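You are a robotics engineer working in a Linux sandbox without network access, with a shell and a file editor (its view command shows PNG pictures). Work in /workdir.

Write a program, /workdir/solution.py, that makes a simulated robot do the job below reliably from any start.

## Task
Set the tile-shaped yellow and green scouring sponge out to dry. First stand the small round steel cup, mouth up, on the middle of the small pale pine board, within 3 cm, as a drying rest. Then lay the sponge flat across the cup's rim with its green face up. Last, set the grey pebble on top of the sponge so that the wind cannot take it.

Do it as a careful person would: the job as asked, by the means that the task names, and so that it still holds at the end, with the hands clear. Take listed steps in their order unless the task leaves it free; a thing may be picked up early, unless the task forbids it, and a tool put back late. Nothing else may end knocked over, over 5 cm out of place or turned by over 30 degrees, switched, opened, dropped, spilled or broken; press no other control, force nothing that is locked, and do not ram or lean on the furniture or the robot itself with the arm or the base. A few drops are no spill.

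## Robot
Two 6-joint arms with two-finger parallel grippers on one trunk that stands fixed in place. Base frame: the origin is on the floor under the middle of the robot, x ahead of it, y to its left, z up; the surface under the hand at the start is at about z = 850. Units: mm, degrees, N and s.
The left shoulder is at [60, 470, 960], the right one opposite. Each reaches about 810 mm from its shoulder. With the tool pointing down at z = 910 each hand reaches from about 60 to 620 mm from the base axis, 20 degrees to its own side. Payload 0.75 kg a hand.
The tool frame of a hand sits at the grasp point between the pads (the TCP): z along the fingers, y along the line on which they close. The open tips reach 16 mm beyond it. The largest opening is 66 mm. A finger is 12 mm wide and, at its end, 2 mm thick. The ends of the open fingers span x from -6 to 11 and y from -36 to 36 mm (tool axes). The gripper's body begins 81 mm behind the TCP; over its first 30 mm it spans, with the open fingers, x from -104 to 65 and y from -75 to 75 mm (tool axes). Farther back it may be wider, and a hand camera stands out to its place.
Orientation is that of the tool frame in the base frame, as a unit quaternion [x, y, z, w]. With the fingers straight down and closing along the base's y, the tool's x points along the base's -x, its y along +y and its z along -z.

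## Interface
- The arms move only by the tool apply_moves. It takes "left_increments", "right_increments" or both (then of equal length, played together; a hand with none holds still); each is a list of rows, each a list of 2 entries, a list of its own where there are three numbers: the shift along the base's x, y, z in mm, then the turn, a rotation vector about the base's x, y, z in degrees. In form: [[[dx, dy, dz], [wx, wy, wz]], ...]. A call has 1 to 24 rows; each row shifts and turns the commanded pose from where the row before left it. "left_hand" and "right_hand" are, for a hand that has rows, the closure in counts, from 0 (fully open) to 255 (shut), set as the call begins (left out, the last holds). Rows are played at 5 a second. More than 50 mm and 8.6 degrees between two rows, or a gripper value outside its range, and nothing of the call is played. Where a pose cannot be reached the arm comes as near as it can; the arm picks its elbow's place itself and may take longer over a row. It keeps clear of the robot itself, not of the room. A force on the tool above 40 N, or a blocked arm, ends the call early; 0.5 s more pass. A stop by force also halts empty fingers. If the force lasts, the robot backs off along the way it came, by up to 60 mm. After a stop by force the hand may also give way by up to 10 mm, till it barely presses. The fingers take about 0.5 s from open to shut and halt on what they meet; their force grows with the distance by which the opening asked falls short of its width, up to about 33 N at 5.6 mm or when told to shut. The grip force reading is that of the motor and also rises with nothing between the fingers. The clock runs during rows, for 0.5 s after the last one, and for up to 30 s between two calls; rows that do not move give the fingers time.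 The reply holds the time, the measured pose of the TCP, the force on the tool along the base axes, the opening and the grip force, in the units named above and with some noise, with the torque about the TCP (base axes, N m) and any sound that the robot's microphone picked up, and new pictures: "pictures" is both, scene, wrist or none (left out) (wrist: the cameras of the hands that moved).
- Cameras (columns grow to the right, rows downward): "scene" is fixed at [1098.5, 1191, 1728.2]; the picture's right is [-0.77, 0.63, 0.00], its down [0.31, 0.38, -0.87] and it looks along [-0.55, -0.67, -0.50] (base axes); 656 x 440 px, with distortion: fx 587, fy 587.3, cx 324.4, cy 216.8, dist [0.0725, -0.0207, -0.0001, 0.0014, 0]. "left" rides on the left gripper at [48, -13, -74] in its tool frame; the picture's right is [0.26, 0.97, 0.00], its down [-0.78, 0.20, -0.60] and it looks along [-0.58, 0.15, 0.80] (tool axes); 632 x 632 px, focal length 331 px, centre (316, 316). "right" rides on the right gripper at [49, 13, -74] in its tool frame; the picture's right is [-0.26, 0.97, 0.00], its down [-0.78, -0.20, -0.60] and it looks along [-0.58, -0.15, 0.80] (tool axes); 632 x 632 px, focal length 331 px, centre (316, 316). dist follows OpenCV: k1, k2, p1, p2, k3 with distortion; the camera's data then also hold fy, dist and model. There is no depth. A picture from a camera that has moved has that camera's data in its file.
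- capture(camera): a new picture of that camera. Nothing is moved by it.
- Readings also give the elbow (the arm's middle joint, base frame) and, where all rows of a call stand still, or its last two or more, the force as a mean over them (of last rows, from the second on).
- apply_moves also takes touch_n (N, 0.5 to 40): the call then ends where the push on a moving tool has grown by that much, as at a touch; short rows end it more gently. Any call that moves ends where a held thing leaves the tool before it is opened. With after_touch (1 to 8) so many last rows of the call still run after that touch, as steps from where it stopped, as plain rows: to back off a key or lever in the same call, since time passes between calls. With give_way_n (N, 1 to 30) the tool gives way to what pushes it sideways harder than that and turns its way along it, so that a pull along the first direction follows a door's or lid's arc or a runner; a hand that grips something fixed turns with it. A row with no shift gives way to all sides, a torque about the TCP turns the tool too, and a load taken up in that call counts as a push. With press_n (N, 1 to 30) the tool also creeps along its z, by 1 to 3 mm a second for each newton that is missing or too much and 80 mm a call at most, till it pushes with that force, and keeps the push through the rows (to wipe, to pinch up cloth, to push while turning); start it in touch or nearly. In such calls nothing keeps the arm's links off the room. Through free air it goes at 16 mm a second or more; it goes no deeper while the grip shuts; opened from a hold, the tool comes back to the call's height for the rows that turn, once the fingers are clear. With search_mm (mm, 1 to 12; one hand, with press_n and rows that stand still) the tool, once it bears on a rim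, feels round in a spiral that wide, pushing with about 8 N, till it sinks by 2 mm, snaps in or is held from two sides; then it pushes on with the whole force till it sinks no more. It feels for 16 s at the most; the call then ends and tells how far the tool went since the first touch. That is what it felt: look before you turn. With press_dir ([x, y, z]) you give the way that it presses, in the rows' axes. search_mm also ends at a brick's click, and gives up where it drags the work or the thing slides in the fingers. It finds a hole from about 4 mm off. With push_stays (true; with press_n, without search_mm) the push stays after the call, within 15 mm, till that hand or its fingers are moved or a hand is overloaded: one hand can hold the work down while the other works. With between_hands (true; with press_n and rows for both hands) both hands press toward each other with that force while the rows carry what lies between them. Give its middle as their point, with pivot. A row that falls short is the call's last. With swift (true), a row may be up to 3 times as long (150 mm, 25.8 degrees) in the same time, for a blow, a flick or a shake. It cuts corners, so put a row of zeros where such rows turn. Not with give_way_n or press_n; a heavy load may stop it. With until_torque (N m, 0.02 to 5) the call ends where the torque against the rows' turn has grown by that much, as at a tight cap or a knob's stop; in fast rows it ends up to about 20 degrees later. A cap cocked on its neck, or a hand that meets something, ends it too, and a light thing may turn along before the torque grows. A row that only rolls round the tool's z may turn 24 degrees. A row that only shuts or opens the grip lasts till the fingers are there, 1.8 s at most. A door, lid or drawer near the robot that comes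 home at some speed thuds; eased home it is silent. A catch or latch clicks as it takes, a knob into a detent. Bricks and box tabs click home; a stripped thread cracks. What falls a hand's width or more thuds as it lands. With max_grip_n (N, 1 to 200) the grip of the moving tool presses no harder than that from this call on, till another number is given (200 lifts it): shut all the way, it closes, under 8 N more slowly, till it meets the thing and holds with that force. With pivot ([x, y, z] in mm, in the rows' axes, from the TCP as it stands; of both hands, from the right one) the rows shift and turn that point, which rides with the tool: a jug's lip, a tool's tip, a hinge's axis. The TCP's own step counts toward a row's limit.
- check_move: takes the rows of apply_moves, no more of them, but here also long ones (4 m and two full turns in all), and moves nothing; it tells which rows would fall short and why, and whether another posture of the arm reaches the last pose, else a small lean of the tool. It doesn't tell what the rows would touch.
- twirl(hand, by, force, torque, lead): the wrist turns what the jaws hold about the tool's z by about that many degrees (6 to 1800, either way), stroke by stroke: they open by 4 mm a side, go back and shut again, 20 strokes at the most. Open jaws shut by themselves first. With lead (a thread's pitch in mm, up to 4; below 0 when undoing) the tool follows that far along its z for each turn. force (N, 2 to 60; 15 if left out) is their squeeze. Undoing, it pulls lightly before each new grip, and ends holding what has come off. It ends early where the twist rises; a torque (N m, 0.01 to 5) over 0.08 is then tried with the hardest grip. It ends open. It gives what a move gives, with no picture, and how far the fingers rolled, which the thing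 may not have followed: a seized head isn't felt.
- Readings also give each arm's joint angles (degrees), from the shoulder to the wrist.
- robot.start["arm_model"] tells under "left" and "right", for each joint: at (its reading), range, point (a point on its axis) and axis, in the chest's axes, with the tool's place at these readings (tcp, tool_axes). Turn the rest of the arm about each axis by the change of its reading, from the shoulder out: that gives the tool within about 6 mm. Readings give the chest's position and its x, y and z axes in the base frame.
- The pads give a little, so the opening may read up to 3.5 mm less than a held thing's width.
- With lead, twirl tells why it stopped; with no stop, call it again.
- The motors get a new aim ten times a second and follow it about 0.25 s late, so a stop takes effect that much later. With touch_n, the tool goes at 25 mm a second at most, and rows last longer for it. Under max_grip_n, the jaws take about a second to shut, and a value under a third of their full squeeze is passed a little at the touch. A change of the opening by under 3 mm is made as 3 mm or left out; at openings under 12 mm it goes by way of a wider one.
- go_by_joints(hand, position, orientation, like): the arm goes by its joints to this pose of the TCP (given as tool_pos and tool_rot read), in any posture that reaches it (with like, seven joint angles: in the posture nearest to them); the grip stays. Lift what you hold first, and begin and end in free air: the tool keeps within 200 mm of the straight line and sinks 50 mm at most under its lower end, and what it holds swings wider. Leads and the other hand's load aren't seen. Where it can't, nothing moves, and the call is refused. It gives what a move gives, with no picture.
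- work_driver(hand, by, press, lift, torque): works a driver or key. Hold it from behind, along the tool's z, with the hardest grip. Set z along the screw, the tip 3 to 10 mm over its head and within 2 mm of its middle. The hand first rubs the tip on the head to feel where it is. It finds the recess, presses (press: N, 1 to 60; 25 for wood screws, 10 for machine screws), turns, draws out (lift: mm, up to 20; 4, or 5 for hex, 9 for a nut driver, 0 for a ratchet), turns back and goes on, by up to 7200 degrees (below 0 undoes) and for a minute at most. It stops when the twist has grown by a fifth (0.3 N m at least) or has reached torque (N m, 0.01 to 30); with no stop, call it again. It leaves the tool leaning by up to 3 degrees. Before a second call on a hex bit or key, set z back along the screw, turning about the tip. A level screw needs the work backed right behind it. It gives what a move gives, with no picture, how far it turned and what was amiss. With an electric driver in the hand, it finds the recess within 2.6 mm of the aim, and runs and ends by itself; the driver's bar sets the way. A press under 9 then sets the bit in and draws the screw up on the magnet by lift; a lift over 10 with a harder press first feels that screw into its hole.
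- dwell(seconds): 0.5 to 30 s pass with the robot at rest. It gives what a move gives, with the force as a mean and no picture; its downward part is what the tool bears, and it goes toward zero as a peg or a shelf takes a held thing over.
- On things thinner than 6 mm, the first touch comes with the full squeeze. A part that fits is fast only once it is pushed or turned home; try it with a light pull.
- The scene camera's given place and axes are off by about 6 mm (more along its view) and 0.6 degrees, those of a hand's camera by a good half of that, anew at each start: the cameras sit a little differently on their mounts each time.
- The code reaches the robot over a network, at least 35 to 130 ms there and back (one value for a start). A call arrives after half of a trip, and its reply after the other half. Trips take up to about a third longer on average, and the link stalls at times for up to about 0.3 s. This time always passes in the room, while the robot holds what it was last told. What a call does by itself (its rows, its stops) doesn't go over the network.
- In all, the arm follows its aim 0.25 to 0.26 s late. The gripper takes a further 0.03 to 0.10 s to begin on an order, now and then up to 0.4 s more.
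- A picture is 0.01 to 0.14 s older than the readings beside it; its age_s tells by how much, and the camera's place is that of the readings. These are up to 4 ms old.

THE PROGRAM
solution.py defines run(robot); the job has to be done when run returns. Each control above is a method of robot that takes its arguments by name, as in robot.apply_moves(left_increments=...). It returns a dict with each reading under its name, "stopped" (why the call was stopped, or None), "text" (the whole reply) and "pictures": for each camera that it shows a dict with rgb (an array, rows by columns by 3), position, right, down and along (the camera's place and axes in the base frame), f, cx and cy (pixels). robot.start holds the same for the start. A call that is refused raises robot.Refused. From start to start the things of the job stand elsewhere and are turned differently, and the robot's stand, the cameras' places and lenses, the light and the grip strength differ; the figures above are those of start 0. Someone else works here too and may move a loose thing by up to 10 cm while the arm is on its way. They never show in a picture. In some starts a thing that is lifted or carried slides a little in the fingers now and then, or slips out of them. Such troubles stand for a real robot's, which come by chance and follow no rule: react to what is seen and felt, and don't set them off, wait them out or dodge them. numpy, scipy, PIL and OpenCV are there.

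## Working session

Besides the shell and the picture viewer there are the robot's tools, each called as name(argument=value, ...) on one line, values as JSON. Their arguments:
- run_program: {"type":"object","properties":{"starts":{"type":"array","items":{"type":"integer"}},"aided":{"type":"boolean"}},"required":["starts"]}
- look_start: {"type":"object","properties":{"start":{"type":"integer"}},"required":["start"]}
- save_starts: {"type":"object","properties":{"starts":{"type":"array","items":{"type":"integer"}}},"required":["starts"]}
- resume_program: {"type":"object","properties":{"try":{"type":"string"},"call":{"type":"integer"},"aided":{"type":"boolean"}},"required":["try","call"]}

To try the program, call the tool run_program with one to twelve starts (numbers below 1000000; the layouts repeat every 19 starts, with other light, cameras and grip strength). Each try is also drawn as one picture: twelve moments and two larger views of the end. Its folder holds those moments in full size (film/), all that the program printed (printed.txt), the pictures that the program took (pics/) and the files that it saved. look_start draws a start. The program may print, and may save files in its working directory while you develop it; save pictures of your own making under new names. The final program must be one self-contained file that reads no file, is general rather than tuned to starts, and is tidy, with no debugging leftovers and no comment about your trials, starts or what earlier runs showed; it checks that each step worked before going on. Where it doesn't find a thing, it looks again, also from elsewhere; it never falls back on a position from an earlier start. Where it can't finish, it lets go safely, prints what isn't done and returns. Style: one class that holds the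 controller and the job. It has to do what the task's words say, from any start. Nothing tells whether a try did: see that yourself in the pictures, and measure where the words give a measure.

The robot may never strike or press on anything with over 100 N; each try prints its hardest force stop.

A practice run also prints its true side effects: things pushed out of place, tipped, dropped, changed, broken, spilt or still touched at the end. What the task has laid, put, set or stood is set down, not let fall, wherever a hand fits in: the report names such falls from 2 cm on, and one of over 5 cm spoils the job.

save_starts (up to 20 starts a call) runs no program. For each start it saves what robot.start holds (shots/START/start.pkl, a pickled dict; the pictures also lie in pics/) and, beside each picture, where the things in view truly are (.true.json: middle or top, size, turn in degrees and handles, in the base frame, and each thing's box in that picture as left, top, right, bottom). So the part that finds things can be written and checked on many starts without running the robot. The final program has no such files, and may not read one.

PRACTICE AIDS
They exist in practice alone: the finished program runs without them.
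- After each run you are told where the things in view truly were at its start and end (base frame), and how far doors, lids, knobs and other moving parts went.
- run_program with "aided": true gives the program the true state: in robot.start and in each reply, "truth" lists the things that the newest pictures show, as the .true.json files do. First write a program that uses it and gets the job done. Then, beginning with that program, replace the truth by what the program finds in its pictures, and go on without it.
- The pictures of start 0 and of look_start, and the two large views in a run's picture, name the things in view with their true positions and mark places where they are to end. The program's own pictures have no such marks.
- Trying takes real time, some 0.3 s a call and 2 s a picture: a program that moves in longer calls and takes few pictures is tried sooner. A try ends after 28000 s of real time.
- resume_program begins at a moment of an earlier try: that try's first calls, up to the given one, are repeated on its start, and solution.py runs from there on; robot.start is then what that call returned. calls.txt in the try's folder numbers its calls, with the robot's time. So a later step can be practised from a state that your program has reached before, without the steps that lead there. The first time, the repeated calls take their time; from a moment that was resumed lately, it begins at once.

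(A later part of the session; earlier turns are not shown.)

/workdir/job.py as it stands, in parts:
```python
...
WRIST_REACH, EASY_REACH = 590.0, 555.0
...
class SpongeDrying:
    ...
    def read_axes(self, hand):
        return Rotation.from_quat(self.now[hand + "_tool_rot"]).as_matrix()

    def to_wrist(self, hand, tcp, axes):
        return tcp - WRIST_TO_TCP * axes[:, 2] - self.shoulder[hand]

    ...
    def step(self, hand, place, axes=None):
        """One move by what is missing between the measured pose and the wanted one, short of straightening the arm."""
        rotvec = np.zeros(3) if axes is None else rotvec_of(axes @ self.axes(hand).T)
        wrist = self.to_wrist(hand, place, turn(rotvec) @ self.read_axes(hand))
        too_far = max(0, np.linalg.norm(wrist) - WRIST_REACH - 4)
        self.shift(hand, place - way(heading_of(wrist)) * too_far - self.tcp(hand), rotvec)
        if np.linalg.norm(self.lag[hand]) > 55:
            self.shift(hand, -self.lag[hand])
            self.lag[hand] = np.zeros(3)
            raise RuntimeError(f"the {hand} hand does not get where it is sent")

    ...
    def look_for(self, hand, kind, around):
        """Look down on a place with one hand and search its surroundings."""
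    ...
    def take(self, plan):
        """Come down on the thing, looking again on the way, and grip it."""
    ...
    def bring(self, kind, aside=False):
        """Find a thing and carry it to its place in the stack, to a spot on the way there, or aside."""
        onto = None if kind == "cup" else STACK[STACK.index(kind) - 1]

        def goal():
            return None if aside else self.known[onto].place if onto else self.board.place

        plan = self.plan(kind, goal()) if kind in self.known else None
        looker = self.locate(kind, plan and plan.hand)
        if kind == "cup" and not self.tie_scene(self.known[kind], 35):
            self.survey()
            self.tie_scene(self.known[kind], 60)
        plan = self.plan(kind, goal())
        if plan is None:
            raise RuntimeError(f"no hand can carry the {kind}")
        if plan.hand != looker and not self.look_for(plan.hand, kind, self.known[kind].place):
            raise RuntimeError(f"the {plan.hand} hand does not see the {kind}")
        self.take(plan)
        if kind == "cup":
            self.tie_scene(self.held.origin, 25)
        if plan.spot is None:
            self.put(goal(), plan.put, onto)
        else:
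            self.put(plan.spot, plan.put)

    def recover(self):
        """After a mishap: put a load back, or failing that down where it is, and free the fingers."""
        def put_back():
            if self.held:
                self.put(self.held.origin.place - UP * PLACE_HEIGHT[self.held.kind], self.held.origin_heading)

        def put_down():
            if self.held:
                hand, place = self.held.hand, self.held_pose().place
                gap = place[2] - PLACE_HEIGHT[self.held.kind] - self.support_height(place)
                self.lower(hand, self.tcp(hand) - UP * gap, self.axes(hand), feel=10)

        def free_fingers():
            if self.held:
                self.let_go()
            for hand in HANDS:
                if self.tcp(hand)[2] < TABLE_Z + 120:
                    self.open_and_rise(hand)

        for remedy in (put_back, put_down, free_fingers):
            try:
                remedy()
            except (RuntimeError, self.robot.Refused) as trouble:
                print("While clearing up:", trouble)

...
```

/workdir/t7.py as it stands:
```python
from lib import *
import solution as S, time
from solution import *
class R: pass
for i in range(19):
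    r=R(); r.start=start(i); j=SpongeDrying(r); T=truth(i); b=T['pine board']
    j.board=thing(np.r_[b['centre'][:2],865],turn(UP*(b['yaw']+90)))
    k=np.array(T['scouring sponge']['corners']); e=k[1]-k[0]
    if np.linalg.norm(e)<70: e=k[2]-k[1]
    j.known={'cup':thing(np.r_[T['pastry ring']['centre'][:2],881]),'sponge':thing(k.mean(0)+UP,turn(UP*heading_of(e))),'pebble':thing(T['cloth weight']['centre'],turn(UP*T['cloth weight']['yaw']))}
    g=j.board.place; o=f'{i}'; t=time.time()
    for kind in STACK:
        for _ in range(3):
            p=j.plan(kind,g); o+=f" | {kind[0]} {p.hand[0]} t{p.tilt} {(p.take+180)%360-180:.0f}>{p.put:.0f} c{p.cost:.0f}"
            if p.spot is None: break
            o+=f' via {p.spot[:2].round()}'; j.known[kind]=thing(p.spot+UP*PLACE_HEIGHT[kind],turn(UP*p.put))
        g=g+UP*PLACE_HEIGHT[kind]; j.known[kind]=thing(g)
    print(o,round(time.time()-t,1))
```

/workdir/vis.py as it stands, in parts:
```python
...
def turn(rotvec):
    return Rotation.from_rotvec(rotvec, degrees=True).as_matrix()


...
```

run_program(starts=[1001,1002,1003,1004,1005,1006,1007,1008,1009,1010,1011,1012])

```text
start 1001: the program ran to its end; ended at 237 s after 163 calls; force stops 0; side effects: none; picture: runs/023_start1001/film.png
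truly, at the start (base frame, mm): pastry ring middle [541.0, 199.0, 865.0], turned -27.0 degrees; pine board middle [512.0, -33.0, 857.0], turned 124.0 degrees; scouring sponge middle [566.0, -305.0, 865.0]; cloth weight middle [352.0, 175.0, 867.0], turned -39.0 degrees
truly, at the end (base frame, mm): pastry ring middle [512.0, -23.0, 880.0], turned -30.0 degrees; pine board middle [512.0, -33.0, 857.0], turned 124.0 degrees; scouring sponge middle [505.0, -22.0, 911.0]; cloth weight middle [503.0, -23.0, 942.0], turned -62.0 degrees
Mishap: the cup is no longer where it was
Done: the cup stands on the board, the sponge lies across it and the pebble on top.

start 1002: the program ran to its end; ended at 251 s after 189 calls; force stops 0; side effects: none; picture: runs/023_start1002/film.png
truly, at the start (base frame, mm): pastry ring middle [487.0, 139.0, 865.0], turned 28.0 degrees; pine board middle [458.0, -154.0, 857.0], turned -85.0 degrees; scouring sponge middle [335.0, -368.0, 865.0]; cloth weight middle [347.0, 106.0, 867.0], turned 0.0 degrees
truly, at the end (base frame, mm): pastry ring middle [458.0, -158.0, 880.0], turned -22.0 degrees; pine board middle [458.0, -154.0, 857.0], turned -85.0 degrees; scouring sponge middle [455.0, -158.0, 911.0]; cloth weight middle [457.0, -156.0, 942.0], turned 12.0 degrees
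Done: the cup stands on the board, the sponge lies across it and the pebble on top.

start 1003: the program ran to its end; ended at 334 s after 226 calls; force stops 0; side effects: none; picture: runs/023_start1003/film.png
truly, at the start (base frame, mm): pastry ring middle [579.0, 121.0, 865.0], turned 48.0 degrees; pine board middle [448.0, -82.0, 857.0], turned 85.0 degrees; scouring sponge middle [577.0, -297.0, 865.0]; cloth weight middle [460.0, 176.0, 867.0], turned -84.0 degrees
truly, at the end (base frame, mm): pastry ring middle [454.0, -86.0, 880.0], turned 46.0 degrees; pine board middle [448.0, -82.0, 857.0], turned 85.0 degrees; scouring sponge middle [456.0, -83.0, 911.0]; cloth weight middle [465.0, -81.0, 942.0], turned -56.0 degrees
Done: the cup stands on the board, the sponge lies across it and the pebble on top.

start 1004: the program ran to its end; ended at 331 s after 229 calls; force stops 4, the hardest at 40 N; side effects: none; picture: runs/023_start1004/film.png
truly, at the start (base frame, mm): pastry ring middle [617.0, 218.0, 865.0], turned 111.0 degrees; pine board middle [531.0, -28.0, 857.0], turned 50.0 degrees; scouring sponge middle [491.0, -253.0, 865.0]; cloth weight middle [327.0, 194.0, 867.0], turned -127.0 degrees
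truly, at the end (base frame, mm): pastry ring middle [533.0, -23.0, 880.0], turned 93.0 degrees; pine board middle [531.0, -28.0, 857.0], turned 50.0 degrees; scouring sponge middle [529.0, -22.0, 911.0]; cloth weight middle [536.0, -21.0, 942.0], turned -64.0 degrees
Mishap: the right hand was stopped in row 3 (right hand): the force on the tool passed its limit at 40 N (the readings are from after the stop); the commanded pose is now the measured one
While clearing up: the right hand was stopped in row 3 (right hand): the force on the tool passed its limit at 40 N (the readings are from after the stop); the commanded pose is now the measured one
While clearing up: the right hand was stopped in row 2 (right hand): the force on the tool passed its limit at 40 N (the readings are from after the stop); the commanded pose is now the measured one
Mishap: the right hand was stopped in row 4 (right hand): the force on the tool passed its limit at 40 N (the readings are from after the stop); the commanded pose is now the measured one
Mishap: the pebble slipped out of the fingers
Done: the cup stands on the board, the sponge lies across it and the pebble on top.

start 1005: the program ran to its end; ended at 338 s after 234 calls; force stops 0; side effects: none; picture: runs/023_start1005/film.png
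truly, at the start (base frame, mm): pastry ring middle [571.0, 215.0, 865.0], turned -27.0 degrees; pine board middle [572.0, -41.0, 857.0], turned 116.0 degrees; scouring sponge middle [505.0, -241.0, 865.0]; cloth weight middle [434.0, 167.0, 867.0], turned -24.0 degrees
truly, at the end (base frame, mm): pastry ring middle [571.0, -34.0, 880.0], turned 19.0 degrees; pine board middle [572.0, -41.0, 857.0], turned 116.0 degrees; scouring sponge middle [566.0, -31.0, 911.0]; cloth weight middle [564.0, -33.0, 942.0], turned -129.0 degrees
Mishap: the cup is no longer where it was
Mishap: the pebble slipped out of the fingers
Done: the cup stands on the board, the sponge lies across it and the pebble on top.

start 1006: the program ran to its end; ended at 219 s after 145 calls; force stops 0; side effects: none; picture: runs/023_start1006/film.png
truly, at the start (base frame, mm): pastry ring middle [655.0, 116.0, 865.0], turned 104.0 degrees; pine board middle [476.0, -87.0, 857.0], turned -67.0 degrees; scouring sponge middle [345.0, -328.0, 865.0]; cloth weight middle [327.0, 179.0, 867.0], turned 16.0 degrees
truly, at the end (base frame, mm): pastry ring middle [481.0, -78.0, 880.0], turned 89.0 degrees; pine board middle [476.0, -87.0, 857.0], turned -67.0 degrees; scouring sponge middle [485.0, -79.0, 911.0]; cloth weight middle [483.0, -79.0, 942.0], turned -52.0 degrees
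Done: the cup stands on the board, the sponge lies across it and the pebble on top.

start 1007: the program ran to its end; ended at 204 s after 144 calls; force stops 0; side effects: none; picture: runs/023_start1007/film.png
truly, at the start (base frame, mm): pastry ring middle [557.0, 279.0, 865.0], turned -51.0 degrees; pine board middle [541.0, 7.0, 857.0], turned -96.0 degrees; scouring sponge middle [528.0, -211.0, 865.0]; cloth weight middle [379.0, 233.0, 867.0], turned 81.0 degrees
truly, at the end (base frame, mm): pastry ring middle [534.0, 3.0, 880.0], turned -82.0 degrees; pine board middle [541.0, 7.0, 857.0], turned -96.0 degrees; scouring sponge middle [535.0, 3.0, 911.0]; cloth weight middle [531.0, 8.0, 942.0], turned 134.0 degrees
Done: the cup stands on the board, the sponge lies across it and the pebble on top.

start 1008: the program ran to its end; ended at 214 s after 150 calls; force stops 0; side effects: none; picture: runs/023_start1008/film.png
truly, at the start (base frame, mm): pastry ring middle [677.0, 215.0, 865.0], turned -144.0 degrees; pine board middle [553.0, -38.0, 857.0], turned 96.0 degrees; scouring sponge middle [408.0, -333.0, 865.0]; cloth weight middle [490.0, 232.0, 867.0], turned -108.0 degrees
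truly, at the end (base frame, mm): pastry ring middle [541.0, -30.0, 880.0], turned -147.0 degrees; pine board middle [553.0, -38.0, 857.0], turned 96.0 degrees; scouring sponge middle [540.0, -29.0, 911.0]; cloth weight middle [541.0, -27.0, 942.0], turned -52.0 degrees
Done: the cup stands on the board, the sponge lies across it and the pebble on top.

start 1009: the program ran to its end; ended at 270 s after 181 calls; force stops 0; side effects: none; picture: runs/023_start1009/film.png
truly, at the start (base frame, mm): pastry ring middle [597.0, 109.0, 865.0], turned -150.0 degrees; pine board middle [448.0, -117.0, 857.0], turned -81.0 degrees; scouring sponge middle [340.0, -303.0, 865.0]; cloth weight middle [415.0, 239.0, 867.0], turned 23.0 degrees
truly, at the end (base frame, mm): pastry ring middle [440.0, -115.0, 880.0], turned 175.0 degrees; pine board middle [448.0, -117.0, 857.0], turned -81.0 degrees; scouring sponge middle [443.0, -114.0, 911.0]; cloth weight middle [442.0, -115.0, 942.0], turned -60.0 degrees
Mishap: the pebble is no longer where it was
Done: the cup stands on the board, the sponge lies across it and the pebble on top.

start 1010: the program ran to its end; ended at 383 s after 271 calls; force stops 0; side effects: none; picture: runs/023_start1010/film.png
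truly, at the start (base frame, mm): pastry ring middle [487.0, 180.0, 865.0], turned -21.0 degrees; pine board middle [478.0, -82.0, 857.0], turned 25.0 degrees; scouring sponge middle [509.0, -337.0, 865.0]; cloth weight middle [381.0, 165.0, 867.0], turned 31.0 degrees
truly, at the end (base frame, mm): pastry ring middle [551.0, -103.0, 880.0], turned -22.0 degrees; pine board middle [557.0, -105.0, 857.0], turned 27.0 degrees; scouring sponge middle [549.0, -103.0, 911.0]; cloth weight middle [552.0, -104.0, 942.0], turned 7.0 degrees
Mishap: the cup slipped out of the fingers
Mishap: the pebble slipped out of the fingers
Done: the cup stands on the board, the sponge lies across it and the pebble on top.

start 1011: the program ran to its end; ended at 258 s after 168 calls; force stops 0; side effects: none; picture: runs/023_start1011/film.png
truly, at the start (base frame, mm): pastry ring middle [554.0, 212.0, 865.0], turned 36.0 degrees; pine board middle [465.0, -19.0, 857.0], turned -122.0 degrees; scouring sponge middle [549.0, -333.0, 865.0]; cloth weight middle [439.0, 213.0, 867.0], turned -158.0 degrees
truly, at the end (base frame, mm): pastry ring middle [455.0, -17.0, 880.0], turned -10.0 degrees; pine board middle [465.0, -19.0, 857.0], turned -122.0 degrees; scouring sponge middle [454.0, -15.0, 911.0]; cloth weight middle [452.0, -14.0, 942.0], turned 123.0 degrees
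Mishap: the pebble is no longer where it was
Done: the cup stands on the board, the sponge lies across it and the pebble on top.

start 1012: the program ran to its end; ended at 216 s after 151 calls; force stops 0; side effects: none; picture: runs/023_start1012/film.png
truly, at the start (base frame, mm): pastry ring middle [580.0, 144.0, 865.0], turned -35.0 degrees; pine board middle [396.0, -77.0, 857.0], turned -161.0 degrees; scouring sponge middle [377.0, -293.0, 865.0]; cloth weight middle [481.0, 155.0, 867.0], turned 143.0 degrees
truly, at the end (base frame, mm): pastry ring middle [394.0, -77.0, 880.0], turned -79.0 degrees; pine board middle [396.0, -77.0, 857.0], turned -161.0 degrees; scouring sponge middle [392.0, -76.0, 911.0]; cloth weight middle [387.0, -69.0, 942.0], turned 103.0 degrees
Done: the cup stands on the board, the sponge lies across it and the pebble on top.
```

View /workdir/runs/023_start1010/film.png

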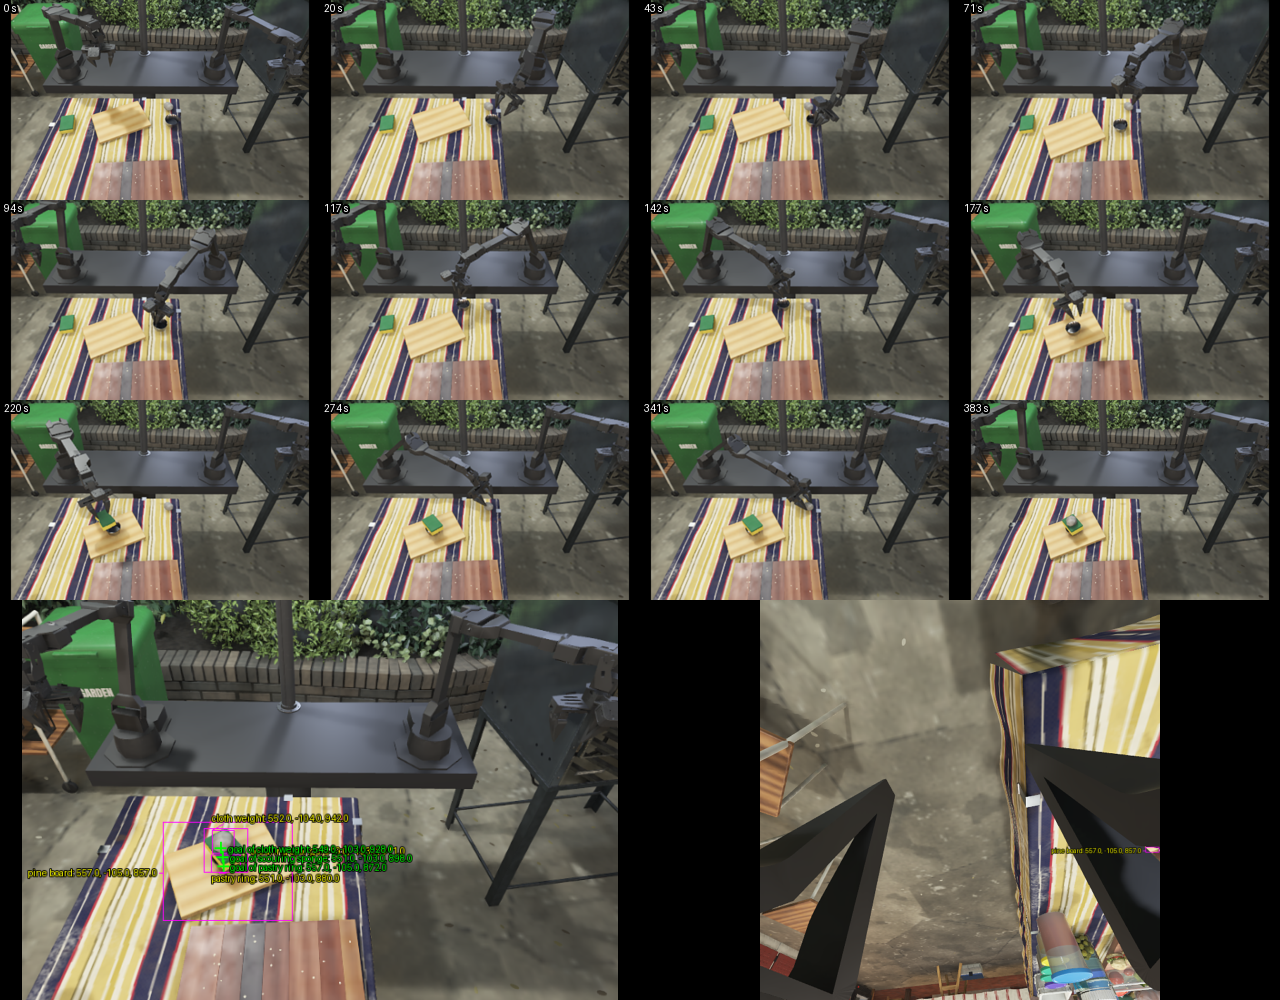

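```bash
cd /workdir; ls runs/023_start1004 runs/023_start1004/film; ls runs/023_start1004/pics | wc -l; grep -n -i "stop" runs/023_start1004/calls.txt | head; sed -n 1,6p runs/023_start1004/calls.txt | cut -c1-200
```

```text
runs/023_start1004:
calls.txt
film
film.png
pics
printed.txt
solution.py

runs/023_start1004/film:
00_0s.png
01_20s.png
02_43s.png
03_61s.png
04_81s.png
05_104s.png
06_131s.png
07_163s.png
08_206s.png
09_233s.png
10_290s.png
11_331s.png
80
1 1.2 s apply_moves
2 4.8 s apply_moves
3 5.7 s apply_moves
4 5.8 s capture
5 13.7 s apply_moves
6 14.7 s apply_moves
```

```bash
cd /workdir && cat vis.py job.py devtail.py > solution.py
```

```text
(no output)
```

run_program(starts=[1004], aided=true)

```text
start 1004: the program ran to its end; ended at 258 s after 176 calls; force stops 4, the hardest at 40 N; side effects: none; picture: runs/024_start1004/film.png
truly, at the start (base frame, mm): pastry ring middle [617.0, 218.0, 865.0], turned 111.0 degrees; pine board middle [531.0, -28.0, 857.0], turned 50.0 degrees; scouring sponge middle [491.0, -253.0, 865.0]; cloth weight middle [327.0, 194.0, 867.0], turned -127.0 degrees
truly, at the end (base frame, mm): pastry ring middle [534.0, -22.0, 880.0], turned 88.0 degrees; pine board middle [531.0, -28.0, 857.0], turned 50.0 degrees; scouring sponge middle [531.0, -20.0, 911.0]; cloth weight middle [529.0, -8.0, 942.0], turned -54.0 degrees
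Mishap: the pebble is no longer where it was
Mishap: the right hand was stopped in row 2 (right hand): the force on the tool passed its limit at 40 N (the readings are from after the stop); the commanded pose is now the measured one
Mishap: the right hand was stopped in row 3 (right hand): the force on the tool passed its limit at 40 N (the readings are from after the stop); the commanded pose is now the measured one
Mishap: the right hand was stopped in row 4 (right hand): the force on the tool passed its limit at 40 N (the readings are from after the stop); the commanded pose is now the measured one
Mishap: the right hand was stopped in row 4 (right hand): the force on the tool passed its limit at 40 N (the readings are from after the stop); the commanded pose is now the measured one
Done: the cup stands on the board, the sponge lies across it and the pebble on top.
```

```bash
cd /workdir && L=runs/024_start1004/log.txt; n=$(grep -n "PLAN.*pebble" $L | head -1 | cut -d: -f1); tail -n +$n $L | sed -e "s/array//g; s/'//g; s/TEXT.*stopped in/STOP/; s/(the readings.*//" | cut -c1-150 | head -90
```

```text
#100 t=141.8 PLAN {cost: 13.7, kind: pebble, hand: left, tilt: 45, side: 0, take: 240.0, put: -45.5, spot: None}
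      #101 l by [ -14.7 -497.5  -60.9] at [ 302.8  226.  1007.6] lag [ 1.7  1.1 -4.2] w 65.8 reach 423 F 12
      #102 l by [  2.9  -2.5 -15.1] at [307.6 220.9 995.4] lag [-0.2  3.7 -7.1] w 65.8 reach 423 F 4
#103 search pebble [323.6 183.6 865.5] sc 0.99 slant 0.0 yaw 64 -true [ -3.4 -10.4  -2. ]
#103 t=149.8 PLAN {cost: 10.5, kind: pebble, hand: right, tilt: 45, side: 0, take: 64.4, put: 43.9, spot: None}
      #104 l by [ 12.4 499.1  89.6] at [ 321.1  716.1 1082.3] lag [-1.3  7.6 -4.4] w 65.8 reach 489 F 17
      #105 l by [ -1.1   3.9 -12.3] at [ 320.5  722.9 1071. ] lag [-1.8  4.7 -5.4] w 65.8 reach 482 F 10
      #106 r by [ -5.6 628.1 -78.5] at [293.8 104.9 992.4] lag [-0.1  6.1 -4.8] w 66.1 reach 558 F 29
      #107 r by [ -1.    2.1 -18.6] at [293.5 109.4 979.4] lag [ -0.9   3.7 -10.4] w 66.1 reach 555 F 8
#108 search pebble [330.5 201.5 864.3] sc 0.90 slant 0.1 yaw 58 -true [ 3.5  7.5 -3.2]
      #109 r by [ 25.2  67.3 -19.6] at [316.7 173.6 949.7] lag [ 1.1  6.8 -0.3] w 66.1 reach 569 F 29
#110 follow pebble [325.6 202.5 863.6] sc 0.90 slant 0.1 yaw 48 -true [-1.4  8.5 -3.9]
      #111 r by [  7.8  26.7 -22.6] at [324.7 201.5 927.4] lag [ 0.9  5.5 -0.6] w 66.1 reach 590 F 16
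#112 follow pebble NONE
#112 search pebble NONE
#112 TROUBLE RuntimeError: the pebble is no longer where it was
#113 fingers right 66.1 F 0.1
      #114 r by [-3.2 -8.5 57.6] at [321.2 196.  953.1] lag [ 1.1  3.2 31.7] w 66.1 reach 596 F 12
      #115 r by [-1.3 -6.4 19.7] at [320.1 191.1 971.9] lag [ 0.9  1.7 32.6] w 66.1 reach 596 F 11
   STOP row 2 (right hand): the force on the tool passed its limit at 40 N 
#116 TROUBLE RuntimeError: the right hand was stopped in row 2 (right hand): the force on the tool passed its limit at 40 N 
   STOP row 3 (right hand): the force on the tool passed its limit at 40 N 
#117 TROUBLE RuntimeError: the right hand was stopped in row 3 (right hand): the force on the tool passed its limit at 40 N 
   STOP row 4 (right hand): the force on the tool passed its limit at 40 N 
#118 TROUBLE RuntimeError: the right hand was stopped in row 4 (right hand): the force on the tool passed its limit at 40 N 
#119 fingers right 66.1 F 0.1
      #120 r by [-2.3 -5.6 57. ] at [ 329.8  157.7 1015.3] lag [-0.  -1.3  1.4] w 66.1 reach 596 F 36
   STOP row 4 (right hand): the force on the tool passed its limit at 40 N 
#121 TROUBLE RuntimeError: the right hand was stopped in row 4 (right hand): the force on the tool passed its limit at 40 N 
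      #122 r by [ 132.9 -217.4   37. ] at [ 475.7  -71.  1017.9] lag [-1.6 -5.1 15.4] w 66.1 reach 533 F 25
#123 follow sponge [535.7 -13.7 925.1] sc 1.00 slant 1.3 yaw 42 -true [ 4.9  6.3 -0.9]
      #124 r by [-175.7 -449.    67.1] at [ 299.4 -522.  1102.3] lag [-1.  -3.1 -1.9] w 66.1 reach 419 F 9
      #125 r by [  0.6   2.  -32.3] at [ 301.5 -520.5 1076.6] lag [-2.5 -2.6 -8.5] w 66.1 reach 399 F 14
#126 STEPS 2 board [533.9 -19.2 865. ] {pebble: ([364., 130., 868.]), cup: ([532., -16., 898.]), sponge: ([536., -14., 925.])} shift [8.9 8.3 0. ] cup
   TRUE cup-board [ 3.   6.  30.5] sponge-cup [-3.2  2.  30.5] pebble-sponge [-168.8  140.   -58.5]
#126 t=185.0 PLAN {cost: 11.4, kind: pebble, hand: left, tilt: 45, side: 0, take: 260.0, put: -45.5, spot: None}
      #127 l by [  24.6 -570.3  -61.3] at [ 342.7  154.7 1008. ] lag [-0.2  2.7 -5.9] w 65.8 reach 488 F 15
      #128 l by [  1.7  -2.1 -15.5] at [344.3 152.7 994.2] lag [-0.1  2.6 -7.6] w 65.8 reach 489 F 10
#129 search pebble [359.3 110.5 866.6] sc 0.89 slant 0.1 yaw 68 -true [-2.7 -9.5 -0.9]
#129 t=193.6 PLAN {cost: 12.1, kind: pebble, hand: left, tilt: 45, side: 0, take: 248.5, put: -45.5, spot: None}
      #130 l by [ 25.1 -16.7 -32.1] at [368.2 135.2 960.9] lag [ 1.1  3.4 -6.4] w 65.8 reach 447 F 13
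#131 follow pebble [367.8 105.5 869.8] sc 0.71 slant 0.2 yaw 57 -true [  5.8 -14.5   2.3]
      #132 l by [  0.5 -27.4 -27.6] at [370.5 108.5 936.2] lag [-0.7  2.8 -9.3] w 65.8 reach 445 F 6
#133 follow pebble [368.1 112.9 873.5] sc 0.71 slant 0.5 yaw 62 -true [ 6.1 -7.1  6. ]
      #134 l by [-1.5  6.7 -9.6] at [367.6 113.3 926.9] lag [ 0.8  4.7 -9.6] w 65.8 reach 439 F 5
      #135 l by [ 1.4  1.9 -5.4] at [368.2 115.8 921. ] lag [ 1.6  4.1 -9.1] w 65.8 reach 437 F 6
      #136 l by [ 0.8 -0.6 -4. ] at [370.1 115.5 916.4] lag [ 0.5  3.9 -8.5] w 65.8 reach 437 F 6
      #137 l by [-1.1 -0.3 -1.4] at [369.9 115.7 915.3] lag [-0.3  3.4 -8.8] w 65.8 reach 436 F 6
#137 lowered, over goal [0.9 0.5 0.3]
#138 follow pebble [368.1 107.5 872.5] sc 0.83 slant 0.3 yaw 52 -true [  6.1 -12.5   5. ]
      #139 l by [-0.9 -5.9  0. ] at [367.9 112.  911.7] lag [ 0.8  1.2 -5.2] w 65.8 reach 437 F 15
      #140 l by [ 1.1 -2.2  0. ] at [369.  109.4 913.3] lag [ 0.8  1.6 -6.8] w 65.8 reach 440 F 14
#141 follow pebble [367.8 110.1 872.8] sc 0.81 slant 0.3 yaw 55 -true [ 5.8 -9.9  5.3]
      #142 l by [ -0.3   3.  -15.8] at [369.3 109.4 901.1] lag [  0.2   4.6 -10.4] w 65.8 reach 438 F 6
      #143 l by [ -0.6   3.  -10.3] at [367.9 111.6 890.1] lag [ 1.   5.4 -9.7] w 65.8 reach 432 F 6
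      #144 l by [ 0.8  0.8 -5.3] at [368.3 112.6 884. ] lag [ 1.4  5.2 -8.9] w 65.8 reach 432 F 7
      #145 l by [ 0.4 -0.2 -4. ] at [367.9 113.  880. ] lag [ 2.3  4.7 -8.9] w 65.8 reach 432 F 7
      #146 l by [ 0.8 -0.6 -1.7] at [369.9 113.4 878.6] lag [ 1.1  3.7 -9.2] w 65.8 reach 432 F 5
#146 lowered, over goal [1.2 1.  0.3]
#148 fingers left 45.5 F 25.5
      #149 l by [ 0.   0.  51.7] at [369.6 114.4 909.1] lag [ 2.   2.4 11.4] w 45.5 reach 440 F 10
      #150 l by [ 65.9 -50.9   0.6] at [434.8  63.4 924.2] lag [ 2.7  2.4 -3.1] w 45.5 reach 457 F 15
      #151 l by [ 0.   0.  64.6] at [437.2  63.5 967.4] lag [ 0.3  2.3 18.3] w 45.5 reach 475 F 10
      #152 l by [-2.4 -0.1  6.3] at [435.7  62.8 974.3] lag [-0.6  2.9 17.7] w 45.5 reach 476 F 9
      #153 l by [ 75.7 -57.2  -0.6] at [510.3   6.9 991.3] lag [0.5 1.6 0.1] w 45.5 reach 529 F 18
      #154 l by [ 22.8 -17.9  -8. ] at [534.3 -11.7 982.4] lag [-0.8  2.3  1. ] w 45.5 reach 559 F 26
      #156 l by [-18.8  18.5   0. ] at [516.1   4.4 959.5] lag [-1.3  4.8 23.9] w 45.1 reach 496 F 23
      #157 l by [-0.6  2.4 23.3] at [514.    4.4 983.6] lag [ 0.2  7.2 23.1] w 45.1 reach 494 F 20
#158 follow sponge [538.8 -13.  930.4] sc 1.00 slant 2.2 yaw 49 -true [8.1 7.  4.4]
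      #159 l by [ 22.6 -12.6   0. ] at [ 535.    -5.8 1005.6] lag [1.8 4.8 1.1] w 45.1 reach 555 F 26
      #160 l by [  1.6  -2.4 -22.7] at [536.4  -8.4 982.9] lag [2.  4.9 1.1] w 45.1 reach 556 F 21
      #161 l by [  0.2   0.2 -12.5] at [537.9  -8.4 974.9] lag [ 0.6  5.1 -3.4] w 45.1 reach 554 F 6
      #162 l by [-1.3  0.2 -8.9] at [536.5  -7.8 966.2] lag [ 0.7  4.6 -3.6] w 45.1 reach 552 F 7
      #163 l by [ 0.1 -0.4 -5. ] at [537.7  -6.8 961.1] lag [-0.4  3.2 -3.5] w 45.1 reach 549 F 8
      #164 l by [-1.1 -1.4 -4. ] at [537.2  -7.2 957.2] lag [-1.   2.2 -3.6] w 45.1 reach 548 F 6
      #165 l by [-0.6 -1.  -2.1] at [535.8  -8.3 954.7] lag [-0.2  2.2 -3.1] w 45.1 reach 547 F 7
#165 lowered, over goal [-0.8 -0.1 -0.4]
#166 fingers left 66.1 F 0.0
      #167 l by [ 0.   0.  60.1] at [537.3 -10.1 996.1] lag [-1.9  3.7 11.7] w 66.1 reach 567 F 10
      #168 l by [0.  0.  8.7] at [ 537.   -10.  1003.2] lag [-1.6  3.6 13.3] w 66.1 reach 569 F 13
      #170 l by [-217.   730.    81.8] at [ 319.8  717.4 1111.5] lag [ -1.4   6.2 -13.2] w 66.1 reach 503 F 18
      #171 l by [  0.2   2.6 -41.5] at [ 320.9  722.4 1065.4] lag [-2.3  3.8 -8.6] w 66.1 reach 476 F 13
      #172 r by [174.7 443.7 -43.6] at [ 471.7  -80.  1027.9] lag [-0.1  1.4 -3.2] w 66.1 reach 526 F 22
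#173 follow pebble [527.8  -8.2 949.1] sc 0.88 slant 0.3 yaw 110 -true [-1.2 -0.2  6.6]
#173 follow sponge [536.3 -13.  921.9] sc 1.00 slant 3.7 yaw 42 -true [ 5.8  6.5 -3.9]
      #174 r by [-171.7 -440.    57.1] at [ 302.8 -516.4 1084. ] lag [-2.9 -2.2 -2.2] w 66.1 reach 408 F 8
      #175 r by [ -2.8  -3.6 -14. ] at [ 301.4 -519.6 1074.3] lag [-4.3 -2.6 -6.5] w 66.1 reach 398 F 16
#176 STEPS 3 board [533.9 -19.2 865. ] {cup: ([532., -16., 898.]), sponge: ([536., -13., 922.]), pebble: ([528.,  -8., 949.])} shift [8.9 8.3 0. ] cup
   TRUE cup-board [ 3.   6.  30.5] sponge-cup [-3.5  2.5 30.2] pebble-sponge [-1.5 11.5 16.8]
END t 257.6 calls 176
```

```bash
cd /workdir && cp job.py job_v4.py && python - <<'EOF'
s=open('job.py').read()
def rep(a,b):
    global s
    assert s.count(a)==1,a
    s=s.replace(a,b)
rep('''        wrist = self.to_wrist(hand, place, turn(rotvec) @ self.read_axes(hand))
        too_far = max(0, np.linalg.norm(wrist) - WRIST_REACH - 4)
''','''        wrist = self.to_wrist(hand, place + self.lag[hand], turn(rotvec) @ self.read_axes(hand))
        too_far = max(0, np.linalg.norm(wrist) - WRIST_REACH)
''')
rep('''        plan = self.plan(kind, goal())
        if plan is None:
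            raise RuntimeError(f"no hand can carry the {kind}")
        if plan.hand != looker and not self.look_for(plan.hand, kind, self.known[kind].place):
            raise RuntimeError(f"the {plan.hand} hand does not see the {kind}")
        self.take(plan)
''','''        for _ in range(2):
            plan = self.plan(kind, goal())
            if plan is None:
                raise RuntimeError(f"no hand can carry the {kind}")
            if plan.hand == looker:
                break
            looker = plan.hand
            if not self.look_for(looker, kind, self.known[kind].place):
                raise RuntimeError(f"the {looker} hand does not see the {kind}")
        self.take(plan)
''')
rep("for remedy in (put_back, put_down, free_fingers):","for remedy in (put_back, put_back, put_down, free_fingers):")
open('job.py','w').write(s)
EOF
cat vis.py job.py devtail.py > solution.py; python t7.py
```

```text
0 | c l t35 -1>-64 c3 | s r t40 90>45 c4 | p l t40 -99>-44 c11 0.1
1 | c l t45 -2>-26 c9 | s r t30 -54>41 c5 | p l t45 -108>-46 c31 0.7
2 | c l t45 -14>-77 c8 | s r t30 83>42 c3 | p l t45 23>-57 c25 0.7
3 | c l t40 -54>-33 c7 | s r t25 12>43 c1 | p l t45 31>-53 c18 0.1
4 | c l t25 -28>-70 c1 | s r t30 -62>48 c4 | p l t35 22>-50 c6 0.1
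5 | c l t30 -32>-58 c1 | s r t30 -10>49 c2 | p l t35 -52>-58 c7 0.1
6 | c l t40 3>-40 c5 | s l t40 -78>-40 c1 | p l t45 27>-40 c13 0.1
7 | c l t45 -51>-56 c7 | s r t30 -10>43 c2 | p r t35 75>43 c5 0.1
8 | c l t40 -53>-56 c5 | s r t30 -36>45 c4 | p r t45 69>25 c13 0.1
9 | c l t30 -25>-53 c1 | s r t30 24>55 c0 | p l t20 -72>-53 c1 0.1
10 | c l t40 -5>-68 c7 | s r t25 6>43 c1 | p l t45 -15>-48 c14 0.1
11 | c l t30 -25>-75 c1 | s r t30 5>48 c0 | p l t35 -89>-55 c8 0.1
12 | c l t20 -35>-54 c26 via [380.  30.] | c r t30 57>14 c1 | s r t30 -23>34 c1 | p l t15 24>270 c34 via [380.  30.] | p r t35 90>34 c6 1.5
13 | c l t40 -49>-48 c4 | s r t30 25>44 c0 | p l t45 -24>-48 c15 0.1
14 | c l t20 -38>-54 c25 via [380.  30.] | c r t20 57>38 c0 | s r t30 63>38 c2 | p r t35 30>38 c11 0.8
15 | c l t35 -34>-75 c7 | s r t30 13>45 c0 | p l t45 -84>-55 c11 0.1
16 | c l t40 -44>-67 c5 | s r t30 99>43 c4 | p l t45 -127>-47 c16 0.1
17 | c l t45 -47>-25 c21 | s r t30 23>40 c5 | p l t15 -24>270 c34 via [380.  90.] | p r t40 90>40 c8 0.8
18 | c l t45 -31>-53 c6 | s r t30 -29>43 c3 | p l t45 16>-53 c19 0.1
```

run_program(starts=[1004,111,130,149,132,134,131,142], aided=true)

```text
start 1004: the program ran to its end; ended at 328 s after 217 calls; force stops 0; side effects: none; picture: runs/025_start1004/film.png
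truly, at the start (base frame, mm): pastry ring middle [617.0, 218.0, 865.0], turned 111.0 degrees; pine board middle [531.0, -28.0, 857.0], turned 50.0 degrees; scouring sponge middle [491.0, -253.0, 865.0]; cloth weight middle [327.0, 194.0, 867.0], turned -127.0 degrees
truly, at the end (base frame, mm): pastry ring middle [523.0, -25.0, 880.0], turned 108.0 degrees; pine board middle [531.0, -28.0, 857.0], turned 50.0 degrees; scouring sponge middle [518.0, -27.0, 911.0]; cloth weight middle [514.0, -33.0, 942.0], turned -153.0 degrees
Mishap: the pebble is no longer where it was
Mishap: the pebble slipped out of the fingers
Done: the cup stands on the board, the sponge lies across it and the pebble on top.

start 111: the program ran to its end; ended at 234 s after 152 calls; force stops 0; side effects: none; picture: runs/025_start111/film.png
truly, at the start (base frame, mm): pastry ring middle [617.0, 218.0, 865.0], turned 111.0 degrees; pine board middle [531.0, -28.0, 857.0], turned 50.0 degrees; scouring sponge middle [491.0, -253.0, 865.0]; cloth weight middle [327.0, 194.0, 867.0], turned -127.0 degrees
truly, at the end (base frame, mm): pastry ring middle [526.0, -17.0, 880.0], turned 111.0 degrees; pine board middle [531.0, -28.0, 857.0], turned 50.0 degrees; scouring sponge middle [523.0, -15.0, 911.0]; cloth weight middle [524.0, -15.0, 942.0], turned -52.0 degrees
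Done: the cup stands on the board, the sponge lies across it and the pebble on top.

start 130: the program ran to its end; ended at 297 s after 193 calls; force stops 0; side effects: none; picture: runs/025_start130/film.png
truly, at the start (base frame, mm): pastry ring middle [617.0, 218.0, 865.0], turned 111.0 degrees; pine board middle [531.0, -28.0, 857.0], turned 50.0 degrees; scouring sponge middle [491.0, -253.0, 865.0]; cloth weight middle [327.0, 194.0, 867.0], turned -127.0 degrees
truly, at the end (base frame, mm): pastry ring middle [537.0, -22.0, 880.0], turned 131.0 degrees; pine board middle [531.0, -28.0, 857.0], turned 50.0 degrees; scouring sponge middle [534.0, -21.0, 911.0]; cloth weight middle [534.0, -18.0, 942.0], turned -58.0 degrees
Mishap: the cup is no longer where it was
Mishap: the pebble slipped out of the fingers
Done: the cup stands on the board, the sponge lies across it and the pebble on top.

start 149: the program ran to its end; ended at 286 s after 192 calls; force stops 0; side effects: none; picture: runs/025_start149/film.png
truly, at the start (base frame, mm): pastry ring middle [617.0, 218.0, 865.0], turned 111.0 degrees; pine board middle [531.0, -28.0, 857.0], turned 50.0 degrees; scouring sponge middle [491.0, -253.0, 865.0]; cloth weight middle [327.0, 194.0, 867.0], turned -127.0 degrees
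truly, at the end (base frame, mm): pastry ring middle [534.0, -18.0, 880.0], turned 124.0 degrees; pine board middle [531.0, -28.0, 857.0], turned 50.0 degrees; scouring sponge middle [529.0, -16.0, 911.0]; cloth weight middle [526.0, -16.0, 942.0], turned -54.0 degrees
Mishap: the cup is no longer where it was
Mishap: the pebble slipped out of the fingers
Done: the cup stands on the board, the sponge lies across it and the pebble on top.

start 132: the program ran to its end; ended at 754 s after 514 calls; force stops 0; side effects: none; picture: runs/025_start132/film.png
truly, at the start (base frame, mm): pastry ring middle [655.0, 116.0, 865.0], turned 104.0 degrees; pine board middle [476.0, -87.0, 857.0], turned -67.0 degrees; scouring sponge middle [345.0, -328.0, 865.0]; cloth weight middle [327.0, 179.0, 867.0], turned 16.0 degrees
truly, at the end (base frame, mm): pastry ring middle [471.0, -90.0, 880.0], turned 98.0 degrees; pine board middle [476.0, -87.0, 857.0], turned -67.0 degrees; scouring sponge middle [345.0, -328.0, 865.0]; cloth weight middle [327.0, 179.0, 867.0], turned 16.0 degrees
Not done: the cup does not stand on the board's middle; the sponge does not lie across the cup; the pebble does not lie on the sponge

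start 134: the program ran to its end; ended at 796 s after 534 calls; force stops 0; side effects: none; picture: runs/025_start134/film.png
truly, at the start (base frame, mm): pastry ring middle [677.0, 215.0, 865.0], turned -144.0 degrees; pine board middle [553.0, -38.0, 857.0], turned 96.0 degrees; scouring sponge middle [408.0, -333.0, 865.0]; cloth weight middle [490.0, 232.0, 867.0], turned -108.0 degrees
truly, at the end (base frame, mm): pastry ring middle [541.0, -26.0, 880.0], turned -136.0 degrees; pine board middle [553.0, -38.0, 857.0], turned 96.0 degrees; scouring sponge middle [408.0, -333.0, 865.0]; cloth weight middle [490.0, 232.0, 867.0], turned -108.0 degrees
Not done: the cup does not stand on the board's middle; the sponge does not lie across the cup; the pebble does not lie on the sponge

start 131: the program ran to its end; ended at 551 s after 391 calls; force stops 0; side effects: none; picture: runs/025_start131/film.png
truly, at the start (base frame, mm): pastry ring middle [571.0, 215.0, 865.0], turned -27.0 degrees; pine board middle [572.0, -41.0, 857.0], turned 116.0 degrees; scouring sponge middle [505.0, -241.0, 865.0]; cloth weight middle [434.0, 167.0, 867.0], turned -24.0 degrees
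truly, at the end (base frame, mm): pastry ring middle [559.0, -28.0, 880.0], turned 1.0 degrees; pine board middle [572.0, -41.0, 857.0], turned 116.0 degrees; scouring sponge middle [558.0, -25.0, 911.0]; cloth weight middle [554.0, -26.0, 942.0], turned -147.0 degrees
Mishap: the pebble slipped out of the fingers
Mishap: the pebble slipped out of the fingers
Done: the cup stands on the board, the sponge lies across it and the pebble on top.

start 142: the program ran to its end; ended at 293 s after 212 calls; force stops 0; side effects: none; picture: runs/025_start142/film.png
truly, at the start (base frame, mm): pastry ring middle [644.0, 195.0, 865.0], turned -111.0 degrees; pine board middle [406.0, 18.0, 857.0], turned 101.0 degrees; scouring sponge middle [580.0, -268.0, 865.0]; cloth weight middle [384.0, 239.0, 867.0], turned -72.0 degrees
truly, at the end (base frame, mm): pastry ring middle [402.0, 24.0, 880.0], turned -171.0 degrees; pine board middle [406.0, 18.0, 857.0], turned 101.0 degrees; scouring sponge middle [397.0, 23.0, 911.0]; cloth weight middle [396.0, 19.0, 942.0], turned -63.0 degrees
Mishap: the sponge is no longer where it was
Done: the cup stands on the board, the sponge lies across it and the pebble on top.
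```

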